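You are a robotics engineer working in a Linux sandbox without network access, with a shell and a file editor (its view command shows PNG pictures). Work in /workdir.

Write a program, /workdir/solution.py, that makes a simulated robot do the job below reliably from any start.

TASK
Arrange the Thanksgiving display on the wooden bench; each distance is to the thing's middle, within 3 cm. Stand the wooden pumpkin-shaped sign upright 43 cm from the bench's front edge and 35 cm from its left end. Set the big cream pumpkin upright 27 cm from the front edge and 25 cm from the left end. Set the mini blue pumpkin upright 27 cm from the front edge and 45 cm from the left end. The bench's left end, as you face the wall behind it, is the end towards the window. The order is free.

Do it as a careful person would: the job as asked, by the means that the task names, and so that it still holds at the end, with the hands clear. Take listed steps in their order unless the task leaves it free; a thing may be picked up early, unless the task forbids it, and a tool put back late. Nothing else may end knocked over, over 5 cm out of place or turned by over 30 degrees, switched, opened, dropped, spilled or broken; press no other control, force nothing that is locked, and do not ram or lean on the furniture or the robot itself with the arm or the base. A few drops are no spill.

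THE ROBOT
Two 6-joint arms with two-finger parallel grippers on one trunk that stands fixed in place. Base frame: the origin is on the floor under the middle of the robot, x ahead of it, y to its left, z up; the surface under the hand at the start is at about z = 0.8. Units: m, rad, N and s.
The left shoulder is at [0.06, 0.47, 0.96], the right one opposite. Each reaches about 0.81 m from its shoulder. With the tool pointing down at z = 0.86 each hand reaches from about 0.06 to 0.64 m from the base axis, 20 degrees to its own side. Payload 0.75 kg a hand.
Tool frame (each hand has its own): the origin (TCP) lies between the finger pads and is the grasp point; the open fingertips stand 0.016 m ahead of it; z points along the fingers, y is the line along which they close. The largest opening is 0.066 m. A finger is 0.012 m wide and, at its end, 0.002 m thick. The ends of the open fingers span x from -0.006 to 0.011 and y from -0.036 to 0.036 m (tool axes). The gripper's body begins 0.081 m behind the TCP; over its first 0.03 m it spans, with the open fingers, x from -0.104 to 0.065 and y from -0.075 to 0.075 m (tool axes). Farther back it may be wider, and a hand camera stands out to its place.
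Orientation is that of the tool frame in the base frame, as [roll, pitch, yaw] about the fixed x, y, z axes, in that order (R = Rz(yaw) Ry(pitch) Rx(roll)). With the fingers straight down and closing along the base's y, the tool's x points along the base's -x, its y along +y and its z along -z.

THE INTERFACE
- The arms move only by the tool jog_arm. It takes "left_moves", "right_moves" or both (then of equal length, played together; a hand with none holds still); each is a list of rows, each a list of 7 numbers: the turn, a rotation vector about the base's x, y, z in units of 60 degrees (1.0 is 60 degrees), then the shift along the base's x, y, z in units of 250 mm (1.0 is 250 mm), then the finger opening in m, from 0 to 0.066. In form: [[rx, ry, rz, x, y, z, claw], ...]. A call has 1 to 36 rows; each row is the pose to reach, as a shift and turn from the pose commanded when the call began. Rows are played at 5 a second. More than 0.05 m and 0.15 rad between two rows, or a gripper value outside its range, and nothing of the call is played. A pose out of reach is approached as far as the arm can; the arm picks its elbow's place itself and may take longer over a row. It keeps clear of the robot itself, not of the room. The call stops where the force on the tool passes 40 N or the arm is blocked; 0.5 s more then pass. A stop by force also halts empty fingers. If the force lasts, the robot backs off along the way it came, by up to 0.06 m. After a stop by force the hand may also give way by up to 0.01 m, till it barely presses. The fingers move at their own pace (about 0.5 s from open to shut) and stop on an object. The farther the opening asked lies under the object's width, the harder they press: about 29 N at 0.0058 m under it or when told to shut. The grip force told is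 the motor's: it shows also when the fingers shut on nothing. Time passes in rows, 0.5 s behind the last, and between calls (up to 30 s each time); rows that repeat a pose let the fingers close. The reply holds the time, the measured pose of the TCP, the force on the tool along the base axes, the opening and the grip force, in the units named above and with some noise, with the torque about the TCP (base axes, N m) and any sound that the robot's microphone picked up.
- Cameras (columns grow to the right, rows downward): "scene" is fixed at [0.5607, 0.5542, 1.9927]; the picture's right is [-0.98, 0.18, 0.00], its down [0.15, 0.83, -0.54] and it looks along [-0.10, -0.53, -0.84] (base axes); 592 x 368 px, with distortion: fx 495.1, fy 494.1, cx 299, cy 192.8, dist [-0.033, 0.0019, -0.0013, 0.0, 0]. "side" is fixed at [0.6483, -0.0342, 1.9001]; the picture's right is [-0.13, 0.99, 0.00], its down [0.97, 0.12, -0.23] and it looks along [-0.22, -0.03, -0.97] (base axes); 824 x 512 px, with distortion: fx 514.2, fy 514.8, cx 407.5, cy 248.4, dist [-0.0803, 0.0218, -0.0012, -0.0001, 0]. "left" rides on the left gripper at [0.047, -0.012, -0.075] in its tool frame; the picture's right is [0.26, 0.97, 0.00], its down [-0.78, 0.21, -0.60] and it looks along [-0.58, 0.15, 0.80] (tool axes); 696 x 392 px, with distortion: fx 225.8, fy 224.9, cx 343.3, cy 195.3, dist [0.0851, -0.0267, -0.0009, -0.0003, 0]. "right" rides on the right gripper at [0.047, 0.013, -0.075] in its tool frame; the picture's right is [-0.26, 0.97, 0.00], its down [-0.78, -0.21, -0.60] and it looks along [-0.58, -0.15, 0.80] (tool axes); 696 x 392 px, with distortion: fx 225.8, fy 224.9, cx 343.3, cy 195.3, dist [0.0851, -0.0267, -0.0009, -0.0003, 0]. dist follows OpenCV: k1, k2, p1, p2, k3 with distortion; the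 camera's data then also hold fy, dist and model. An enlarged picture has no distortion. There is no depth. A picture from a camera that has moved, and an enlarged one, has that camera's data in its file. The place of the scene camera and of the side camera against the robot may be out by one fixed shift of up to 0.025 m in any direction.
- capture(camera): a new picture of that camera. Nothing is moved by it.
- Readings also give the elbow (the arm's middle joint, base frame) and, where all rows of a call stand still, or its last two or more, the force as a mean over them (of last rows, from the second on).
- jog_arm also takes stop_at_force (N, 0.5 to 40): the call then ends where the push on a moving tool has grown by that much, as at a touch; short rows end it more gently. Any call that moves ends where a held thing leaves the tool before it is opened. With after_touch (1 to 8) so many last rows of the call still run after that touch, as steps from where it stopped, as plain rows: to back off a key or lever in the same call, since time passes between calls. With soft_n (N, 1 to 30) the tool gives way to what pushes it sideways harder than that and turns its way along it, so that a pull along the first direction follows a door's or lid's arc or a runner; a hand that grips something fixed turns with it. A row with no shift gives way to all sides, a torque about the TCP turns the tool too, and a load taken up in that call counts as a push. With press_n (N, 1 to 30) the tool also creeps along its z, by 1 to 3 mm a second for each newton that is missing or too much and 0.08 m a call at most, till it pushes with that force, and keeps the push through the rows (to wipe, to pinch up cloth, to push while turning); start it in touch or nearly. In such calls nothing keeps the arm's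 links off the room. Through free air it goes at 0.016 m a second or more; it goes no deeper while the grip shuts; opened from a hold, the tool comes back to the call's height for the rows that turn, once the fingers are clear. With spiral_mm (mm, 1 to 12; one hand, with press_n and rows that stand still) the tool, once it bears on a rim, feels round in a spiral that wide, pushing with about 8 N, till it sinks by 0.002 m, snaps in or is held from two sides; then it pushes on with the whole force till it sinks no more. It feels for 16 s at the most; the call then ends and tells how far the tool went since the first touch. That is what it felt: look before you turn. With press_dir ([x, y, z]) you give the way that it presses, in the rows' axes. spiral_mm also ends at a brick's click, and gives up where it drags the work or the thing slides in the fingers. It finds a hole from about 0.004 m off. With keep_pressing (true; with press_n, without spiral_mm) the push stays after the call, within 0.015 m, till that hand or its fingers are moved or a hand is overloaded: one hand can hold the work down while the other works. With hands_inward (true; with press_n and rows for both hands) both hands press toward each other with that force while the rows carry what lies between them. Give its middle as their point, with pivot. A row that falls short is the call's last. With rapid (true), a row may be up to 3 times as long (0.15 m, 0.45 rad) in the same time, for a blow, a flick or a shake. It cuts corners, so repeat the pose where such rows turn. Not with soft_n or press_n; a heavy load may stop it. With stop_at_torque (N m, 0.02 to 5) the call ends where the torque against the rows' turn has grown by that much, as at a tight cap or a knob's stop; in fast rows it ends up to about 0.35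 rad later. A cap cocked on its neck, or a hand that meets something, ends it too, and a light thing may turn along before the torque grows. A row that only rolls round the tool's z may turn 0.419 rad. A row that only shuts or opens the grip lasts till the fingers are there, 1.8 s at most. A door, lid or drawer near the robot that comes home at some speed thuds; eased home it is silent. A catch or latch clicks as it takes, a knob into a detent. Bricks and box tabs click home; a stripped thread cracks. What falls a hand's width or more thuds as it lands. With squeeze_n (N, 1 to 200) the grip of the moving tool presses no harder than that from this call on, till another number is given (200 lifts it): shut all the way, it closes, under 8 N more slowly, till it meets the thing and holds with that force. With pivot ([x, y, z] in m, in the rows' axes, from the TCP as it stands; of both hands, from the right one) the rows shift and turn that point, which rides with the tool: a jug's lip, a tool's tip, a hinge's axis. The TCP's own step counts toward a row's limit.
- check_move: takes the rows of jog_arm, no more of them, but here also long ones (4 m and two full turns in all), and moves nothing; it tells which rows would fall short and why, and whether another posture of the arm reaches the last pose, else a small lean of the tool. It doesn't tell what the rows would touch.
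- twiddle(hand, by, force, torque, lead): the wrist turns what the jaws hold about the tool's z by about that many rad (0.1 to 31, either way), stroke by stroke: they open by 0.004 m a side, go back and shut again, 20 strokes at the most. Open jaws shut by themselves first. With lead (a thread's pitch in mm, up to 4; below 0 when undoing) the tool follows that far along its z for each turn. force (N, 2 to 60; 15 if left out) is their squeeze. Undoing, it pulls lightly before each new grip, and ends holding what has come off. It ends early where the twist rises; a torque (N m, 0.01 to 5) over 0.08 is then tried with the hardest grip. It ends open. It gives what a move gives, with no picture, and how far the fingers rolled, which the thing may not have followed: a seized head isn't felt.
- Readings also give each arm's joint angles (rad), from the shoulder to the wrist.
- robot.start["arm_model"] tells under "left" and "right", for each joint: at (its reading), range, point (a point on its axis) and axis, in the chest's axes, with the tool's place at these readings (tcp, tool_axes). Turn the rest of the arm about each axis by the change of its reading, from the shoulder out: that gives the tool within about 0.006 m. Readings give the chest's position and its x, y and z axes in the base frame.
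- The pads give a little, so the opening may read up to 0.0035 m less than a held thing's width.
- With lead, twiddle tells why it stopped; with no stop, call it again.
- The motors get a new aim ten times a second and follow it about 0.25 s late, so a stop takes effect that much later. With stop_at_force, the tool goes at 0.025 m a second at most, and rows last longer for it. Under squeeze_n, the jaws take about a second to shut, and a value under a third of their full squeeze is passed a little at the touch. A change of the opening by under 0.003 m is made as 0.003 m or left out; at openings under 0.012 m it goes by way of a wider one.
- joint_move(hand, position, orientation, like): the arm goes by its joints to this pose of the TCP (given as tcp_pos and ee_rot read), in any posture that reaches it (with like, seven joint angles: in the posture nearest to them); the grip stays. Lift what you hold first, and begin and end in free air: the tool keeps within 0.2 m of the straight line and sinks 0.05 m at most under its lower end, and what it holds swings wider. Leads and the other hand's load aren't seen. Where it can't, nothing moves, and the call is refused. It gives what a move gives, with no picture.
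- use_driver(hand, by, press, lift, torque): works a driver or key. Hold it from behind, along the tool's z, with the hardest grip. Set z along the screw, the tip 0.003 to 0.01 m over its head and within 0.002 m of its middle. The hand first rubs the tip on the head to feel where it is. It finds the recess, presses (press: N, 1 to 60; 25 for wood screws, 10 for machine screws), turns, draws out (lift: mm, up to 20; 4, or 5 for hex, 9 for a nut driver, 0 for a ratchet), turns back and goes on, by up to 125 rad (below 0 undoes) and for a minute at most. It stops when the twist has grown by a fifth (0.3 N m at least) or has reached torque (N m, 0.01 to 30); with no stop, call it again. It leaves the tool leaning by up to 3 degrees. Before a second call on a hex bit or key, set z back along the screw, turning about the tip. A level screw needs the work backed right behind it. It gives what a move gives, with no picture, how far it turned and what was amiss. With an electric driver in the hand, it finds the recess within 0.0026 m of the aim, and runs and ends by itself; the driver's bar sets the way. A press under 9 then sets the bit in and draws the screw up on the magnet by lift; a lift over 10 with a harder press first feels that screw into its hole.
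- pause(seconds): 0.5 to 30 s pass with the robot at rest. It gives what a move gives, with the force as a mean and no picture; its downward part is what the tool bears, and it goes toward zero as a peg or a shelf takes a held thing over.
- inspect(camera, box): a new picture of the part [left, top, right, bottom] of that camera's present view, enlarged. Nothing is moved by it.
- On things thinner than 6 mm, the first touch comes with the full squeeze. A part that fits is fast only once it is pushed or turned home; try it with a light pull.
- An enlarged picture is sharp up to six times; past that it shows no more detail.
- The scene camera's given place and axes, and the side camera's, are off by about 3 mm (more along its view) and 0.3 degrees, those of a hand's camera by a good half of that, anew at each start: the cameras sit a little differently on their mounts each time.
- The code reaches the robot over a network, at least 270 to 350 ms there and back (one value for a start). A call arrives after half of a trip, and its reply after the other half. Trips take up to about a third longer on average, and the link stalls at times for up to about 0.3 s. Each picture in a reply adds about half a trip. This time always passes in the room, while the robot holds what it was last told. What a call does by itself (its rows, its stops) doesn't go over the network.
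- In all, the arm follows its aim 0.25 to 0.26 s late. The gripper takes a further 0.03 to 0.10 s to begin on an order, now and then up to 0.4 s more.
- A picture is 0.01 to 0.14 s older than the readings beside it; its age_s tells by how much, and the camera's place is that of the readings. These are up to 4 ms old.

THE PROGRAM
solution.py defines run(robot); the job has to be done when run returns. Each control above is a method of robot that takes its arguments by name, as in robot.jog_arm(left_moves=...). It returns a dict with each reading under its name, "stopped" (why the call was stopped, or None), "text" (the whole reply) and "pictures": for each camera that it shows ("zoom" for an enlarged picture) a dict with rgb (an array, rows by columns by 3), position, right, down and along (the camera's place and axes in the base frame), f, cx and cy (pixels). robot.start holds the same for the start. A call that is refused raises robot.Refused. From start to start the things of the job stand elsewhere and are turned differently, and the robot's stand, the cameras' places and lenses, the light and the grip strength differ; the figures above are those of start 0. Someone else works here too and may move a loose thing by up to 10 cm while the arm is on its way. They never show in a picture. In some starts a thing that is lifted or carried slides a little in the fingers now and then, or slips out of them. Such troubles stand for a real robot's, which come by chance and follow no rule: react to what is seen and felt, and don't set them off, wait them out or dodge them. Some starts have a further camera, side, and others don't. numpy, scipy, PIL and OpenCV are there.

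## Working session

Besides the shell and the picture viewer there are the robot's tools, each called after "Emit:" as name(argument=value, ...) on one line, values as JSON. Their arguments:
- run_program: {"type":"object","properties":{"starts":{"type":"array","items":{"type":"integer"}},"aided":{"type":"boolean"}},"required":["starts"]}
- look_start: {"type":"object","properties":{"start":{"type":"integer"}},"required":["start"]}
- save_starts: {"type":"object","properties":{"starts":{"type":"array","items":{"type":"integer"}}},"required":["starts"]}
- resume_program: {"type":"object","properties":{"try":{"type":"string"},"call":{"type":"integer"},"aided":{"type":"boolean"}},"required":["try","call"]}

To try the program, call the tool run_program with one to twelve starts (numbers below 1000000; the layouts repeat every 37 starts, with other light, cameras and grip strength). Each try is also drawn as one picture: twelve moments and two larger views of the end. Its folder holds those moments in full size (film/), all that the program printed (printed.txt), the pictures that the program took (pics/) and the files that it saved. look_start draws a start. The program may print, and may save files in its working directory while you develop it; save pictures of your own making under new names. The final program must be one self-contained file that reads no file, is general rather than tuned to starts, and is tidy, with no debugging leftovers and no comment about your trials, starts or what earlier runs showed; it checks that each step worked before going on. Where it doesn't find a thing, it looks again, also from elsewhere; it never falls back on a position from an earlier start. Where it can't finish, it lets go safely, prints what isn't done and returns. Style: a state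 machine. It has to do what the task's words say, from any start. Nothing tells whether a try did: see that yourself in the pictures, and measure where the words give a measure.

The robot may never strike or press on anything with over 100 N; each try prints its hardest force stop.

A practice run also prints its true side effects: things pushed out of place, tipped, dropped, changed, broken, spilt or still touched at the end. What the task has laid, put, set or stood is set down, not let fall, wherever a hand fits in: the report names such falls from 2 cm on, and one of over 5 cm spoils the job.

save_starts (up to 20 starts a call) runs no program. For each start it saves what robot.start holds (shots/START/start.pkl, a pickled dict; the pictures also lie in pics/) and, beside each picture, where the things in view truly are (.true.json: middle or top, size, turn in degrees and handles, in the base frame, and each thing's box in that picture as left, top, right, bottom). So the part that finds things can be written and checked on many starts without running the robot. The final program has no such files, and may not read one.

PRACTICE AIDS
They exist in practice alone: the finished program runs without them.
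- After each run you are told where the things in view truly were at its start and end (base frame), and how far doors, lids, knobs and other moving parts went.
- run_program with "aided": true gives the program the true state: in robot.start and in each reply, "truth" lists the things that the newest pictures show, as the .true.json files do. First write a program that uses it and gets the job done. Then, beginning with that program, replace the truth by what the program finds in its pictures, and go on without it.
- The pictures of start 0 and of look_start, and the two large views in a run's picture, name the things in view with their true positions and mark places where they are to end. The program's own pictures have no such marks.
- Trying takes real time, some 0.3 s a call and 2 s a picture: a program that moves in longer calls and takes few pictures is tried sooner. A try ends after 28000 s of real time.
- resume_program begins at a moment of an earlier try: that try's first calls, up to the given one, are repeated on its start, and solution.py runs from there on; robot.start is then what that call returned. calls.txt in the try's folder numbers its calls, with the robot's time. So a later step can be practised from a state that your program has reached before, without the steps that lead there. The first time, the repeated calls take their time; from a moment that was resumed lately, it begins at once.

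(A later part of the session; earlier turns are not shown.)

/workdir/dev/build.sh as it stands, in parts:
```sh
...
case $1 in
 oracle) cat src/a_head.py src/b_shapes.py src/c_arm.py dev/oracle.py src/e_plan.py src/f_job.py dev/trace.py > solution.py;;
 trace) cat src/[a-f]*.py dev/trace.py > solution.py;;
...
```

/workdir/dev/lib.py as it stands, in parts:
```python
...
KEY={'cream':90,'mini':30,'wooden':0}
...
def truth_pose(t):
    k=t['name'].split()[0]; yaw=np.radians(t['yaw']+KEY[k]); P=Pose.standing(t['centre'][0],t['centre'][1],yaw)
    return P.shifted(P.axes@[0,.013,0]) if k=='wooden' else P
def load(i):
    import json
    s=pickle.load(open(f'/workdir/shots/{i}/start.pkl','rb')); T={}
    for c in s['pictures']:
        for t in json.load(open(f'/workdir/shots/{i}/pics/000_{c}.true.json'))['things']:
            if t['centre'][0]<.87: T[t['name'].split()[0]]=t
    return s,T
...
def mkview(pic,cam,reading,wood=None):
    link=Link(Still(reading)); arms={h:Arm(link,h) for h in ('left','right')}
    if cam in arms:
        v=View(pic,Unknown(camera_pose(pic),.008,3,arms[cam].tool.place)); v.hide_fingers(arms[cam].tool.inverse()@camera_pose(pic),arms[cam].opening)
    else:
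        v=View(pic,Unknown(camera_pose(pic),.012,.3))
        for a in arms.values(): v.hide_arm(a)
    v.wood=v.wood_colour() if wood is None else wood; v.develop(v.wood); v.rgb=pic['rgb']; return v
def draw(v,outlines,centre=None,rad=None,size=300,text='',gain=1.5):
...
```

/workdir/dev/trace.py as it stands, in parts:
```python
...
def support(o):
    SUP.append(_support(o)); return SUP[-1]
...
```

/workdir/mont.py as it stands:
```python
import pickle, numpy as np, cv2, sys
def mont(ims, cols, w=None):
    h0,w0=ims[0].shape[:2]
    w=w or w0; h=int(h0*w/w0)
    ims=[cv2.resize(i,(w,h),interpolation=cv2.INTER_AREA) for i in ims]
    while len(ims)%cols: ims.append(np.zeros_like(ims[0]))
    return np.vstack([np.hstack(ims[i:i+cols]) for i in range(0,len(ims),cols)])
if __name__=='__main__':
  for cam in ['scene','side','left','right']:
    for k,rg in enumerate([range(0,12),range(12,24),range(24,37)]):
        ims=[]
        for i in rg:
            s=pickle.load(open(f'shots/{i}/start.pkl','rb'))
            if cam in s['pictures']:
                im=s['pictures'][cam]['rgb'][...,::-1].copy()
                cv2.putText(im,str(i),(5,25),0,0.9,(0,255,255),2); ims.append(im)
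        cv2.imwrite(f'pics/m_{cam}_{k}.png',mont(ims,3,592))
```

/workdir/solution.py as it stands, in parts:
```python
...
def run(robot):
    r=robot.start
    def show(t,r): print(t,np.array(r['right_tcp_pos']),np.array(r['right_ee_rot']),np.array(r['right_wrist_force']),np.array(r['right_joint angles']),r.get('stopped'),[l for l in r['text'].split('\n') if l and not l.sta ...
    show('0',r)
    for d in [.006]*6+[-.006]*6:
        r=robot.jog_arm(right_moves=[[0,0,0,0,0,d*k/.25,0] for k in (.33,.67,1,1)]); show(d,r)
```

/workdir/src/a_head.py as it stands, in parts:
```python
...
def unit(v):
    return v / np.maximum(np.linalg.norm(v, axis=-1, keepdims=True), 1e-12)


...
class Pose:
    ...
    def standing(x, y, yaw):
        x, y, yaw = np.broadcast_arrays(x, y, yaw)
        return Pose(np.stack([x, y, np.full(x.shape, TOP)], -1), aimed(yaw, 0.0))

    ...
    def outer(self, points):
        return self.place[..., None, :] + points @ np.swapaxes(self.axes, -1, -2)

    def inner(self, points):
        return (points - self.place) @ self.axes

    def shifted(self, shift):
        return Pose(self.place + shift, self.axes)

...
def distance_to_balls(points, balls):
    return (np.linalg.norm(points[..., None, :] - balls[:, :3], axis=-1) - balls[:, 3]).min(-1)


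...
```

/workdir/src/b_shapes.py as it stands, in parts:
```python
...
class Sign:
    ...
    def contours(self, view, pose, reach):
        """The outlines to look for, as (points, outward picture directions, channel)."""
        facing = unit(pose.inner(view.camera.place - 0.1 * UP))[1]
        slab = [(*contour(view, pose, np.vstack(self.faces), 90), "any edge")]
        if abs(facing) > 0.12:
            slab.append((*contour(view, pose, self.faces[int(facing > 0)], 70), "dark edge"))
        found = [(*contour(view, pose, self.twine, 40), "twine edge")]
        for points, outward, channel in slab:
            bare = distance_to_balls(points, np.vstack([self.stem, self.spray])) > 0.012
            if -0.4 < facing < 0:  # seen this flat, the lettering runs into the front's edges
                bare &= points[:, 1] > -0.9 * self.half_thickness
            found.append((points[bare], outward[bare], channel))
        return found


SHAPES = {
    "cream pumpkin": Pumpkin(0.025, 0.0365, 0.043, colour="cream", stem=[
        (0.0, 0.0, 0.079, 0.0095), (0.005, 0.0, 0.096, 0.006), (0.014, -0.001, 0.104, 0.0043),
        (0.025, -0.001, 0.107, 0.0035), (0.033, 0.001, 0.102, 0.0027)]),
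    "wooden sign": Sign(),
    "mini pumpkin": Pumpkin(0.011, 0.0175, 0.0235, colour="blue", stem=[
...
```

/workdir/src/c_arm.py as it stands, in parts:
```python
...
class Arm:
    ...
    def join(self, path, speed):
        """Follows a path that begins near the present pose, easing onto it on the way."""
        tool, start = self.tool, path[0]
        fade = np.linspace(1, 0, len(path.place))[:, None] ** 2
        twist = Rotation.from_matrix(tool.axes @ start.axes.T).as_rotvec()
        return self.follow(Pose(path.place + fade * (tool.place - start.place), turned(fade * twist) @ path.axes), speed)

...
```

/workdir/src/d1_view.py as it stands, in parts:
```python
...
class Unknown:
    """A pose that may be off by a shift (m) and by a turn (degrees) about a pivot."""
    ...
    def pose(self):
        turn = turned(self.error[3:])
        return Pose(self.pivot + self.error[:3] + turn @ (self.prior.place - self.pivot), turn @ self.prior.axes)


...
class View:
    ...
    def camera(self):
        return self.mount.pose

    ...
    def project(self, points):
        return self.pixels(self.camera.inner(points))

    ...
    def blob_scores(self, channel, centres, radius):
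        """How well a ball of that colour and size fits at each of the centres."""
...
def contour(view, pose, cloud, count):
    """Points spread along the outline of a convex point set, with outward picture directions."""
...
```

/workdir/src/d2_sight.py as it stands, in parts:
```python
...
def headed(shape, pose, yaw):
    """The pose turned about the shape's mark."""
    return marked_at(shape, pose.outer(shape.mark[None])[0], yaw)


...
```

```bash
cd /workdir; cat > dev/dist.py <<'E'
from lib import *
for i in range(37):
    s,T=load(i)
    print(i,f"L {T['decorating']['centre'][1]+1.01:.2f}" if 'decorating' in T else '',' | '.join(f"{k} {T[k]['centre'][0]:.2f} {T[k]['centre'][1]:.2f} y{T[k]['yaw']:.0f}" for k in KEY if k in T))
E
python3 dev/dist.py
```

```text
0 L 0.37 cream 0.34 -0.12 y-134 | mini 0.35 -0.27 y69 | wooden 0.65 -0.28 y0
1 L 0.47 cream 0.32 0.02 y-36 | mini 0.34 -0.17 y137 | wooden 0.64 -0.16 y0
2 L 0.37 cream 0.39 0.01 y-117 | mini 0.41 -0.14 y-171 | wooden 0.65 -0.17 y0
3 L 0.32 cream 0.26 -0.06 y-131 | mini 0.24 -0.22 y-11 | wooden 0.43 -0.27 y0
4 L 0.32 cream 0.31 -0.21 y-110 | mini 0.33 -0.41 y42 | wooden 0.65 -0.41 y0
5 L 0.32 cream 0.37 -0.23 y88 | mini 0.39 -0.44 y-110 | wooden 0.63 -0.42 y0
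6 L 0.42 cream 0.31 -0.04 y36 | mini 0.33 -0.23 y117 | wooden 0.61 -0.25 y0
7 L 0.32 cream 0.37 -0.18 y27 | mini 0.35 -0.40 y138 | wooden 0.59 -0.39 y0
8 L 0.37 cream 0.29 -0.01 y-4 | mini 0.25 -0.17 y152 | wooden 0.45 -0.18 y0
9 L 0.32 cream 0.36 0.00 y-104 | mini 0.35 -0.15 y90 | wooden 0.56 -0.15 y0
10 L 0.37 cream 0.28 0.00 y-137 | mini 0.30 -0.15 y162 | wooden 0.57 -0.19 y0
11 L 0.37 cream 0.35 -0.16 y15 | mini 0.38 -0.32 y149 | wooden 0.66 -0.34 y0
12 L 0.37 cream 0.31 -0.01 y-51 | mini 0.32 -0.17 y-82 | wooden 0.64 -0.21 y0
13 L 0.37 cream 0.35 -0.14 y12 | mini 0.33 -0.28 y101 | wooden 0.61 -0.32 y0
14 L 0.42 cream 0.36 0.14 y107 | mini 0.35 -0.07 y-5 | wooden 0.59 -0.07 y0
15 L 0.32 cream 0.33 -0.15 y-159 | mini 0.33 -0.36 y-147 | wooden 0.55 -0.36 y0
16 L 0.37 cream 0.27 -0.01 y-172 | mini 0.29 -0.17 y51 | wooden 0.52 -0.19 y0
17 L 0.37 cream 0.36 0.04 y-34 | mini 0.35 -0.10 y-21 | wooden 0.60 -0.14 y0
18 L 0.37 cream 0.36 0.09 y-162 | mini 0.35 -0.12 y82 | wooden 0.66 -0.12 y0
19 L 0.32 cream 0.35 0.05 y-89 | mini 0.36 -0.10 y36 | wooden 0.60 -0.14 y0
20 L 0.37 cream 0.30 -0.00 y93 | mini 0.29 -0.19 y65 | wooden 0.58 -0.19 y0
21 L 0.37 cream 0.33 -0.09 y59 | mini 0.34 -0.27 y105 | wooden 0.54 -0.26 y0
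22 L 0.37 cream 0.37 0.02 y-175 | mini 0.37 -0.16 y-72 | wooden 0.58 -0.15 y0
23 L 0.37 cream 0.35 -0.08 y-64 | mini 0.34 -0.23 y151 | wooden 0.61 -0.24 y0
24 L 0.47 cream 0.27 0.10 y130 | mini 0.30 -0.10 y-34 | wooden 0.54 -0.10 y0
25 L 0.32 cream 0.31 0.05 y39 | mini 0.33 -0.11 y-10 | wooden 0.64 -0.14 y0
26 L 0.37 cream 0.37 -0.10 y-164 | mini 0.34 -0.26 y14 | wooden 0.58 -0.27 y0
27 L 0.32 cream 0.33 -0.20 y0 | mini 0.34 -0.37 y4 | wooden 0.56 -0.37 y0
28 L 0.47 cream 0.28 0.10 y150 | mini 0.28 -0.09 y-12 | wooden 0.48 -0.09 y0
29 L 0.37 cream 0.27 -0.01 y33 | mini 0.30 -0.17 y106 | wooden 0.54 -0.20 y0
30 L 0.37 cream 0.39 -0.01 y-77 | mini 0.36 -0.15 y-61 | wooden 0.64 -0.15 y0
31 L 0.37 cream 0.33 -0.06 y-24 | mini 0.35 -0.20 y112 | wooden 0.57 -0.21 y0
32 L 0.47 cream 0.35 0.03 y-60 | mini 0.37 -0.15 y163 | wooden 0.60 -0.14 y0
33 L 0.37 cream 0.37 0.04 y-119 | mini 0.35 -0.16 y74 | wooden 0.63 -0.17 y0
34 L 0.42 cream 0.35 -0.10 y-146 | mini 0.36 -0.29 y-153 | wooden 0.57 -0.31 y0
35 L 0.37 cream 0.35 0.12 y-68 | mini 0.37 -0.08 y-23 | wooden 0.66 -0.09 y0
36 L 0.42 cream 0.38 0.01 y-126 | mini 0.34 -0.18 y-163 | wooden 0.60 -0.18 y0
```

```bash
cd /workdir; head -c 1500 runs/014_start4/calls.txt; ls runs/014_start4 | head; python3 - <<'E'
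import pickle
L=pickle.load(open('runs/014_start4/log.pkl','rb'))
print([(e['n'],e['tag'],e['cam'],e['zoom']) for e in L if e['thing'] and (e['zoom'] or e['tag']=='inspect')][:30])
E
grep -h -B0 -E "^\S+ +(pic|[0-9]+s (approach|align|take))" runs/01[134]_*/printed.txt | grep -E "\[(cream|mini|wooden)" | grep -v take | cut -c1-200 | head -20
```

```text
1 0.2 s capture
2 0.6 s capture
3 4.6 s jog_arm
4 6.4 s jog_arm
5 10.4 s jog_arm
6 10.7 s capture
7 13.8 s jog_arm
8 14.1 s capture
9 20.3 s jog_arm
10 20.6 s capture
11 21.0 s capture
12 22.1 s capture
13 22.6 s capture
14 23.8 s inspect
15 24.2 s inspect
16 28.6 s jog_arm
17 33.9 s jog_arm
18 38.9 s jog_arm
19 39.2 s capture
20 39.6 s capture
21 44.0 s jog_arm
22 44.3 s capture
23 44.7 s capture
24 46.2 s capture
25 49.2 s jog_arm
26 49.5 s capture
27 52.2 s jog_arm
28 52.5 s capture
29 55.3 s jog_arm
30 55.6 s capture
31 58.8 s jog_arm
32 61.0 s jog_arm
33 61.2 s capture
34 61.7 s capture
35 62.1 s capture
36 64.3 s jog_arm
37 64.6 s capture
38 65.1 s capture
39 65.5 s capture
40 70.2 s jog_arm
41 70.5 s capture
42 70.9 s capture
43 71.4 s capture
44 75.5 s jog_arm
45 75.8 s capture
46 76.3 s capture
47 76.7 s capture
48 80.9 s jog_arm
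49 81.2 s capture
50 81.7 s capture
51 82.1 s capture
52 84.3 s jog_arm
53 84.5 s capture
54 85.0 s capture
55 85.4 s capture
56 87.8 s jog_arm
57 90.0 s jog_arm
58 92.2 s jog_arm
59 94.4 s jog_arm
60 94.7 s capture
61 95.2 s capture
62 95.6 s capture
63 97.0 s jog_arm
64 100.2 s jog_arm
65 104.4 s jog_arm
66 107.6 s jog_arm
67 112.2 s jog_arm
68 116.6 s jog_arm
69 116.9 s capture
70 117.3 s capture
71 118.9 s inspect
72 119.3 s inspect
73 123.1 s jog_arm
74 131.1 s jog_arm
75 131.3 s capture
76 131.8 s capture
77 136.6 s jog_arm
78 136.9 s capture
79 137.4 s capture
80 138.6 s capture
81 141.4 s jog_arm
82 141.7 s capture
83 144.2 s jog_armcalls.txt
film
film.png
log.pkl
pics
printed.txt
solution.py
[(69, 'inspect', 'scene', False), (70, 'inspect', 'side', False), (71, 'choose', 'scene', True), (72, 'choose', 'side', True), (124, 'inspect', 'scene', False), (125, 'inspect', 'side', False), (126, 'choose', 'scene', True), (127, 'choose', 'side', True), (194, 'inspect', 'scene', False), (195, 'inspect', 'side', False), (205, 'inspect', 'scene', False), (206, 'inspect', 'side', False), (207, 'choose', 'scene', True), (208, 'choose', 'side', True), (218, 'inspect', 'scene', False), (219, 'inspect', 'side', False), (265, 'inspect', 'scene', False), (266, 'inspect', 'side', False), (267, 'choose', 'scene', True), (268, 'choose', 'side', True), (278, 'inspect', 'scene', False), (279, 'inspect', 'side', False), (280, 'choose', 'scene', True), (281, 'choose', 'side', True), (291, 'inspect', 'scene', False), (292, 'inspect', 'side', False), (293, 'choose', 'scene', True), (294, 'choose', 'side', True), (304, 'inspect', 'scene', False), (305, 'inspect', 'side', False)]
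1    pic left  [cream [0.321 0.02  0.856] y-36 t0] [mini [ 0.34  -0.174  0.83 ] y137 t0] [wooden [ 0.637 -0.164  0.922] y0 t1]
24 50s align L [0.341 0.055 0.948] w43.7 F9 Fz1    [cream [ 0.288 -0.049  0.856] y-38 t0]
254    pic left  [wooden [ 0.408 -0.011  0.928] y-4 t4]
310    pic scene  [wooden [0.595 0.043 0.924] y11 t1]
1    pic left  [cream [0.392 0.014 0.856] y-117 t0] [mini [ 0.412 -0.137  0.83 ] y-171 t0] [wooden [ 0.647 -0.174  0.922] y0 t1]
101    pic side  [wooden [ 0.642 -0.14   0.924] y12 t0]
1    pic left  [cream [ 0.262 -0.059  0.856] y-131 t0] [mini [ 0.24  -0.221  0.83 ] y-11 t0] [wooden [ 0.434 -0.265  0.922] y0 t1]
145 300s align L [0.399 0.063 0.921] w44.1 F9 Fz-3    [mini [ 0.822 -0.03   0.83 ] y158 t0]
168 352s align L [0.4   0.055 0.922] w44.4 F2 Fz-2    [mini [ 0.822 -0.03   0.83 ] y158 t0]
192 405s align L [0.406 0.05  0.922] w44.1 F11 Fz-4    [mini [ 0.822 -0.03   0.83 ] y158 t0]
1    pic left  [cream [ 0.306 -0.209  0.856] y-110 t0] [mini [ 0.325 -0.414  0.83 ] y42 t0] [wooden [ 0.645 -0.406  0.922] y0 t1]
1    pic left  [cream [0.392 0.014 0.856] y-117 t0] [mini [ 0.412 -0.137  0.83 ] y-171 t0] [wooden [ 0.647 -0.174  0.922] y0 t1]
35    pic scene  [cream [0.393 0.011 0.871] y-116 t1]
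1    pic left  [cream [ 0.262 -0.059  0.856] y-131 t0] [mini [ 0.24  -0.221  0.83 ] y-11 t0] [wooden [ 0.434 -0.265  0.922] y0 t1]
174    pic scene  [cream [ 0.296 -0.072  0.869] y-129 t1]
223    pic scene  [cream [ 0.299 -0.072  0.867] y-124 t1]
292    pic scene  [cream [ 0.297 -0.067  0.869] y-124 t0]
1    pic left  [cream [ 0.306 -0.209  0.856] y-110 t0] [mini [ 0.325 -0.414  0.83 ] y42 t0] [wooden [ 0.645 -0.406  0.922] y0 t1]
58    pic scene  [cream [ 0.306 -0.209  0.875] y-110 t1]
93    pic scene  [cream [ 0.305 -0.208  0.875] y-110 t0]
```

```bash
cd /workdir; cat > dev/t8.py <<'E'
from lib import *
# sign fits (true and flipped) on logged pictures:  t8.py RUN n n n ...
L=pickle.load(open(f'/workdir/runs/{sys.argv[1]}/log.pkl','rb'))
ns=[int(a) for a in sys.argv[2:]]
ims=[]; W={}; sh=SHAPES['wooden sign']
for e in L:
    if e['cam'] not in W: W[e['cam']]=mkview(e['pic'],e['cam'],e['last']).wood
    if e['n'] in ns:
        v=mkview(e['pic'],e['cam'],e['last'],W[e['cam']])
        P=truth_pose(e['truth']['wooden'])
        for Q in (P,headed(sh,P,P.yaw+np.pi)):
            b=Unknown.standing(Q); ol=fit([v],sh,b)
            ims.append(draw(v,ol,P.outer(sh.middle[None])[0],.2,size=380,text=f"{e['n']} {e['cam']} {support(ol):.2f} "+' '.join(f'{o.support().mean():.2f}' for o in ol)))
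cv2.imwrite('/workdir/pics/z.png',np.vstack([np.hstack(ims[i:i+4]) for i in range(0,len(ims),4)]))
E
python3 dev/t8.py 014_start4 194 195 207 208
```

```text
(no output)
```

View /workdir/pics/z.png

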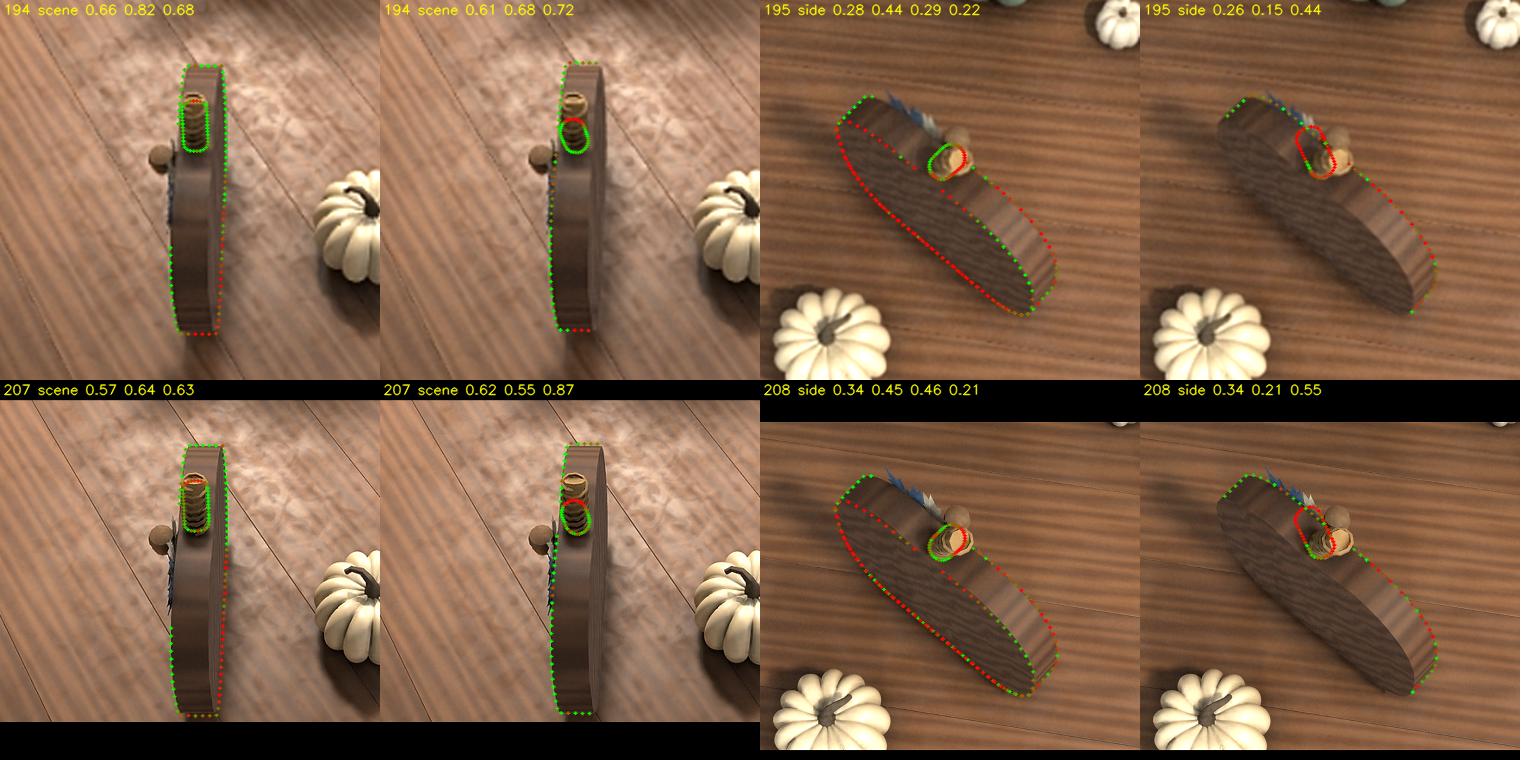

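```bash
cd /workdir; python3 - <<'E'
s=open('src/b_shapes.py').read()
old=s[s.index("        slab = [(*contour(view, pose, np.vstack(self.faces), 90)"):s.index("SHAPES = {")]
new='''        found = [(*contour(view, pose, self.twine, 40), "twine edge")]
        slab = [(*contour(view, pose, np.vstack(self.faces), 90), "any edge")]
        if abs(facing) > 0.4:
            slab.append((*contour(view, pose, self.faces[int(facing > 0)], 70), "dark edge"))
        for points, outward, channel in slab:
            bare = distance_to_balls(points, np.vstack([self.stem, self.spray])) > 0.012
            if abs(facing) < 0.4:  # seen this flat, lettering and shadow run into the face's edges
                bare &= np.sign(facing) * points[:, 1] < 0.9 * self.half_thickness
            found.append((points[bare], outward[bare], channel))
        return found


'''
open('src/b_shapes.new','w').write(s.replace(old,new))
E
cat > dev/t9.py <<'E'
from lib import *
import lib
from multiprocessing import Pool
# flip margins of the sign in logged fixed views
if len(sys.argv)>1:
    exec(open('/workdir/src/b_shapes.new').read(),lib.__dict__); SHAPES=lib.SHAPES
sh=SHAPES['wooden sign']
def one(run):
    L=pickle.load(open(run+'/log.pkl','rb')); W={}; out=[]; seen=set()
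    for e in L:
        if e['cam'] not in W: W[e['cam']]=mkview(e['pic'],e['cam'],e['last']).wood
        if e['cam'] in('scene','side') and (e['tag']=='inspect' or e['zoom']) and 'wooden' in e['truth']:
            t=e['truth']['wooden']; P=truth_pose(t)
            key=(e['cam'],e['zoom'],round(t['centre'][0],2),round(t['centre'][1],2),round(t['yaw']/5))
            if key in seen: continue
            v=mkview(e['pic'],e['cam'],e['last'],W[e['cam']])
            if e['zoom'] and np.abs(v.project(P.outer(sh.middle[None]))[0]/v.size-.5).max()>.15: continue
            seen.add(key)
            r=[]
            for Q in (P,headed(sh,P,P.yaw+np.pi)):
                b=Unknown.standing(Q); ol=fit([v],sh,b,reaches=(.02,.012,.006,.003)); r.append(support(ol))
                if Q is P: Pf=b.pose
                r.append(v.blob_scores('blue',b.pose.outer(sh.spray[1:,:3]),.012).max())
            false=max(support(fit([v],sh,Unknown.standing(Pf.shifted(.07*np.array([np.cos(a),np.sin(a),0]))))) for a in (.8,1.6,2.4,3.9,4.7,5.5))
            out.append((run[-10:],e['cam'],e['zoom'],t['yaw'],unit(P.inner(v.camera.place-.1*UP))[1],*r,false))
    return out
R=sum(Pool(8).map(one,sorted(glob.glob('/workdir/runs/01[34]_*'))),[])
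for cam in('scene','side'):
    for z in(False,True):
        r=[x for x in R if x[1]==cam and x[2]==z]; a=np.array([x[3:] for x in r]); m=a[:,2]-a[:,4]
        print(cam,z,len(r),'true',np.round(np.percentile(a[:,2],[0,10,50])*100),'margin',np.round(np.percentile(m,[0,10,50])*100),'blue margin',np.round(np.percentile(a[:,3]-a[:,5],[0,10,50])*100),'false',np.round(np.percentile(a[:,6],[50,90,100])*100),'true-false',np.round(np.percentile(a[:,2]-a[:,6],[0,10,50])*100))
        for x in r:
            if x[5]-x[7]<0.02 or x[5]<.33: print('    ',x[0],' '.join(f'{y:.2f}' for y in x[3:]))
E
nproc; time python3 dev/t9.py; python3 dev/t9.py new
```

```text
2multiprocessing.pool.RemoteTraceback: 
"""
Traceback (most recent call last):
  File "/workdir/dev/t9.py", line 9, in one
    L=pickle.load(open(run+'/log.pkl','rb')); W={}; out=[]; seen=set()
                  ~~~~^^^^^^^^^^^^^^^^^^^^^
FileNotFoundError: [Errno 2] No such file or directory: '/workdir/runs/013_start3/log.pkl'
"""

The above exception was the direct cause of the following exception:

Traceback (most recent call last):
  File "/workdir/dev/t9.py", line 27, in <module>
    R=sum(Pool(8).map(one,sorted(glob.glob('/workdir/runs/01[34]_*'))),[])
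          ~~~~~~~~~~~^^^^^^^^^^^^^^^^^^^^^^^^^^^^^^^^^^^^^^^^^^^^^^^^^
FileNotFoundError: [Errno 2] No such file or directory: '/workdir/runs/013_start3/log.pkl'

real	0m6.185s
user	0m7.735s
sys	0m2.330s
multiprocessing.pool.RemoteTraceback: 
"""
Traceback (most recent call last):
  File "/workdir/dev/t9.py", line 9, in one
    L=pickle.load(open(run+'/log.pkl','rb')); W={}; out=[]; seen=set()
                  ~~~~^^^^^^^^^^^^^^^^^^^^^
FileNotFoundError: [Errno 2] No such file or directory: '/workdir/runs/013_start2/log.pkl'
"""

The above exception was the direct cause of the following exception:

Traceback (most recent call last):
  File "/workdir/dev/t9.py", line 27, in <module>
    R=sum(Pool(8).map(one,sorted(glob.glob('/workdir/runs/01[34]_*'))),[])
          ~~~~~~~~~~~^^^^^^^^^^^^^^^^^^^^^^^^^^^^^^^^^^^^^^^^^^^^^^^^^
FileNotFoundError: [Errno 2] No such file or directory: '/workdir/runs/013_start2/log.pkl'
```

```bash
cd /workdir; ls -la runs/*/log.pkl | awk '{print $5/1e6,$9}'; df -h /workdir | tail -1; free -g | head -2; sed -i "s#sorted(glob.glob('/workdir/runs/01\[34\]_\*'))#[f[:-8] for f in sorted(glob.glob('/workdir/runs/*/log.pkl'))]#; s/Pool(8)/Pool(2)/" dev/t9.py; time python3 dev/t9.py; python3 dev/t9.py new
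```

```text
8.52853 runs/005_start10/log.pkl
8.52869 runs/005_start15/log.pkl
8.52908 runs/005_start2/log.pkl
8.52853 runs/005_start20/log.pkl
8.52868 runs/005_start7/log.pkl
8.52916 runs/005_start8/log.pkl
34.94 runs/006_start0/log.pkl
34.9367 runs/006_start14/log.pkl
179.378 runs/009_start1/log.pkl
189.51 runs/010_start1/log.pkl
264.281 runs/011_start1/log.pkl
93.0305 runs/011_start2/log.pkl
186.354 runs/011_start3/log.pkl
188.892 runs/011_start4/log.pkl
136.924 runs/014_start1/log.pkl
117.712 runs/014_start3/log.pkl
290.281 runs/014_start4/log.pkl
134.174 runs/014_start5/log.pkl
136.924 runs/014_start6/log.pkl
512.075 runs/014_start7/log.pkl
184.7 runs/014_start8/log.pkl
82.0463 runs/014_start9/log.pkl
/dev/vda        252G  6.0G   76G   8% /
               total        used        free      shared  buff/cache   available
Mem:               3           0           2           0           1           3
numpy/_core/fromnumeric.py:3860: RuntimeWarning: Mean of empty slice.
  return _methods._mean(a, axis=axis, dtype=dtype,
numpy/_core/_methods.py:136: RuntimeWarning: invalid value encountered in divide
  ret = um.true_divide(
multiprocessing.pool.RemoteTraceback: 
"""
Traceback (most recent call last):
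  File "/workdir/dev/t9.py", line 12, in one
    if e['cam'] in('scene','side') and (e['tag']=='inspect' or e['zoom']) and 'wooden' in e['truth']:
                                                               ~^^^^^^^^
KeyError: 'zoom'
"""

The above exception was the direct cause of the following exception:

Traceback (most recent call last):
  File "/workdir/dev/t9.py", line 27, in <module>
    R=sum(Pool(2).map(one,[f[:-8] for f in sorted(glob.glob('/workdir/runs/*/log.pkl'))]),[])
          ~~~~~~~~~~~^^^^^^^^^^^^^^^^^^^^^^^^^^^^^^^^^^^^^^^^^^^^^^^^^^^^^^^^^^^^^^^^^^^^
KeyError: 'zoom'

real	0m7.976s
user	0m10.378s
sys	0m1.047s
numpy/_core/fromnumeric.py:3860: RuntimeWarning: Mean of empty slice.
  return _methods._mean(a, axis=axis, dtype=dtype,
numpy/_core/_methods.py:136: RuntimeWarning: invalid value encountered in divide
  ret = um.true_divide(
multiprocessing.pool.RemoteTraceback: 
"""
Traceback (most recent call last):
  File "/workdir/dev/t9.py", line 12, in one
    if e['cam'] in('scene','side') and (e['tag']=='inspect' or e['zoom']) and 'wooden' in e['truth']:
                                                               ~^^^^^^^^
KeyError: 'zoom'
"""

The above exception was the direct cause of the following exception:

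Traceback (most recent call last):
  File "/workdir/dev/t9.py", line 27, in <module>
    R=sum(Pool(2).map(one,[f[:-8] for f in sorted(glob.glob('/workdir/runs/*/log.pkl'))]),[])
          ~~~~~~~~~~~^^^^^^^^^^^^^^^^^^^^^^^^^^^^^^^^^^^^^^^^^^^^^^^^^^^^^^^^^^^^^^^^^^^^
KeyError: 'zoom'
```

```bash
cd /workdir; rm runs/00*/log.pkl runs/010*/log.pkl; time python3 dev/t9.py 2>&1 | tail -40; python3 dev/t9.py new 2>&1 | tail -40
```

```text
scene False 39 true [47. 51. 59.] margin [-9.  1.  7.] blue margin [0. 0. 4.] false [21. 41. 45.] true-false [ 5. 18. 39.]
     011_start2 34.00 0.16 0.51 0.00 0.56 0.00 0.45
     014_start7 56.00 -0.23 0.60 0.07 0.58 0.00 0.40
     014_start7 30.00 0.15 0.51 0.00 0.57 -0.03 0.42
     014_start7 30.00 0.15 0.50 0.00 0.58 0.00 0.41
     014_start7 30.00 0.15 0.47 0.00 0.56 0.00 0.38
scene True 25 true [46. 57. 61.] margin [-12.   3.   5.] blue margin [ 1.  9. 17.] false [15. 22. 29.] true-false [25. 36. 44.]
     014_start4 58.00 0.08 0.56 0.01 0.63 0.00 0.21
     014_start7 30.00 0.15 0.46 0.04 0.58 0.00 0.21
side False 39 true [28. 41. 49.] margin [-5.  2. 11.] blue margin [-0.  0.  0.] false [19. 22. 54.] true-false [ 1. 20. 32.]
     011_start2 34.00 -0.21 0.29 -0.00 0.34 0.00 0.21
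     014_start4 58.00 0.28 0.28 0.00 0.28 0.00 0.11
     014_start7 30.00 0.30 0.50 0.03 0.48 0.00 0.17
     014_start9 39.00 0.25 0.55 0.00 0.55 0.00 0.54
side True 29 true [34. 48. 53.] margin [-4. -1. 10.] blue margin [0. 1. 8.] false [19. 24. 26.] true-false [19. 25. 36.]
     014_start4 58.00 0.28 0.34 0.12 0.33 0.00 0.09
     014_start7 56.00 0.22 0.49 0.10 0.51 0.00 0.24
     014_start7 56.00 0.22 0.47 0.08 0.50 0.00 0.23
     014_start7 30.00 0.30 0.50 0.11 0.50 0.00 0.18
     014_start7 55.00 0.24 0.49 0.09 0.53 0.00 0.25
     014_start7 56.00 0.25 0.50 0.11 0.51 0.00 0.24
scene False 39 true [41. 54. 59.] margin [-2.  3.  8.] blue margin [0. 0. 3.] false [18. 29. 43.] true-false [20. 26. 38.]
     014_start7 30.00 0.15 0.57 0.00 0.57 -0.03 0.26
     014_start7 30.00 0.15 0.56 0.00 0.58 0.00 0.29
     014_start7 30.00 0.15 0.54 0.00 0.56 0.00 0.26
scene True 25 true [54. 58. 62.] margin [-4.  3.  5.] blue margin [ 1.  9. 17.] false [15. 23. 32.] true-false [22. 38. 44.]
     014_start4 58.00 0.08 0.60 0.01 0.63 0.00 0.17
     014_start7 30.00 0.15 0.55 0.04 0.58 0.00 0.32
side False 39 true [29. 37. 52.] margin [-5.  4. 11.] blue margin [-0.  0.  0.] false [19. 23. 24.] true-false [ 8. 21. 34.]
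     011_start2 34.00 -0.21 0.29 -0.00 0.26 0.00 0.21
     011_start3 64.00 0.10 0.34 0.00 0.37 0.00 0.13
     014_start3 59.00 0.09 0.30 0.00 0.35 0.00 0.13
side True 29 true [42. 50. 54.] margin [-0.  3. 11.] blue margin [0. 1. 7.] false [19. 25. 30.] true-false [19. 27. 37.]
     014_start7 30.00 0.30 0.51 0.11 0.50 0.00 0.10
     014_start7 55.00 0.24 0.52 0.08 0.53 0.00 0.22
     014_start7 56.00 0.25 0.53 0.10 0.51 0.00 0.22
real	0m5.724s
user	0m10.112s
sys	0m0.902s
```

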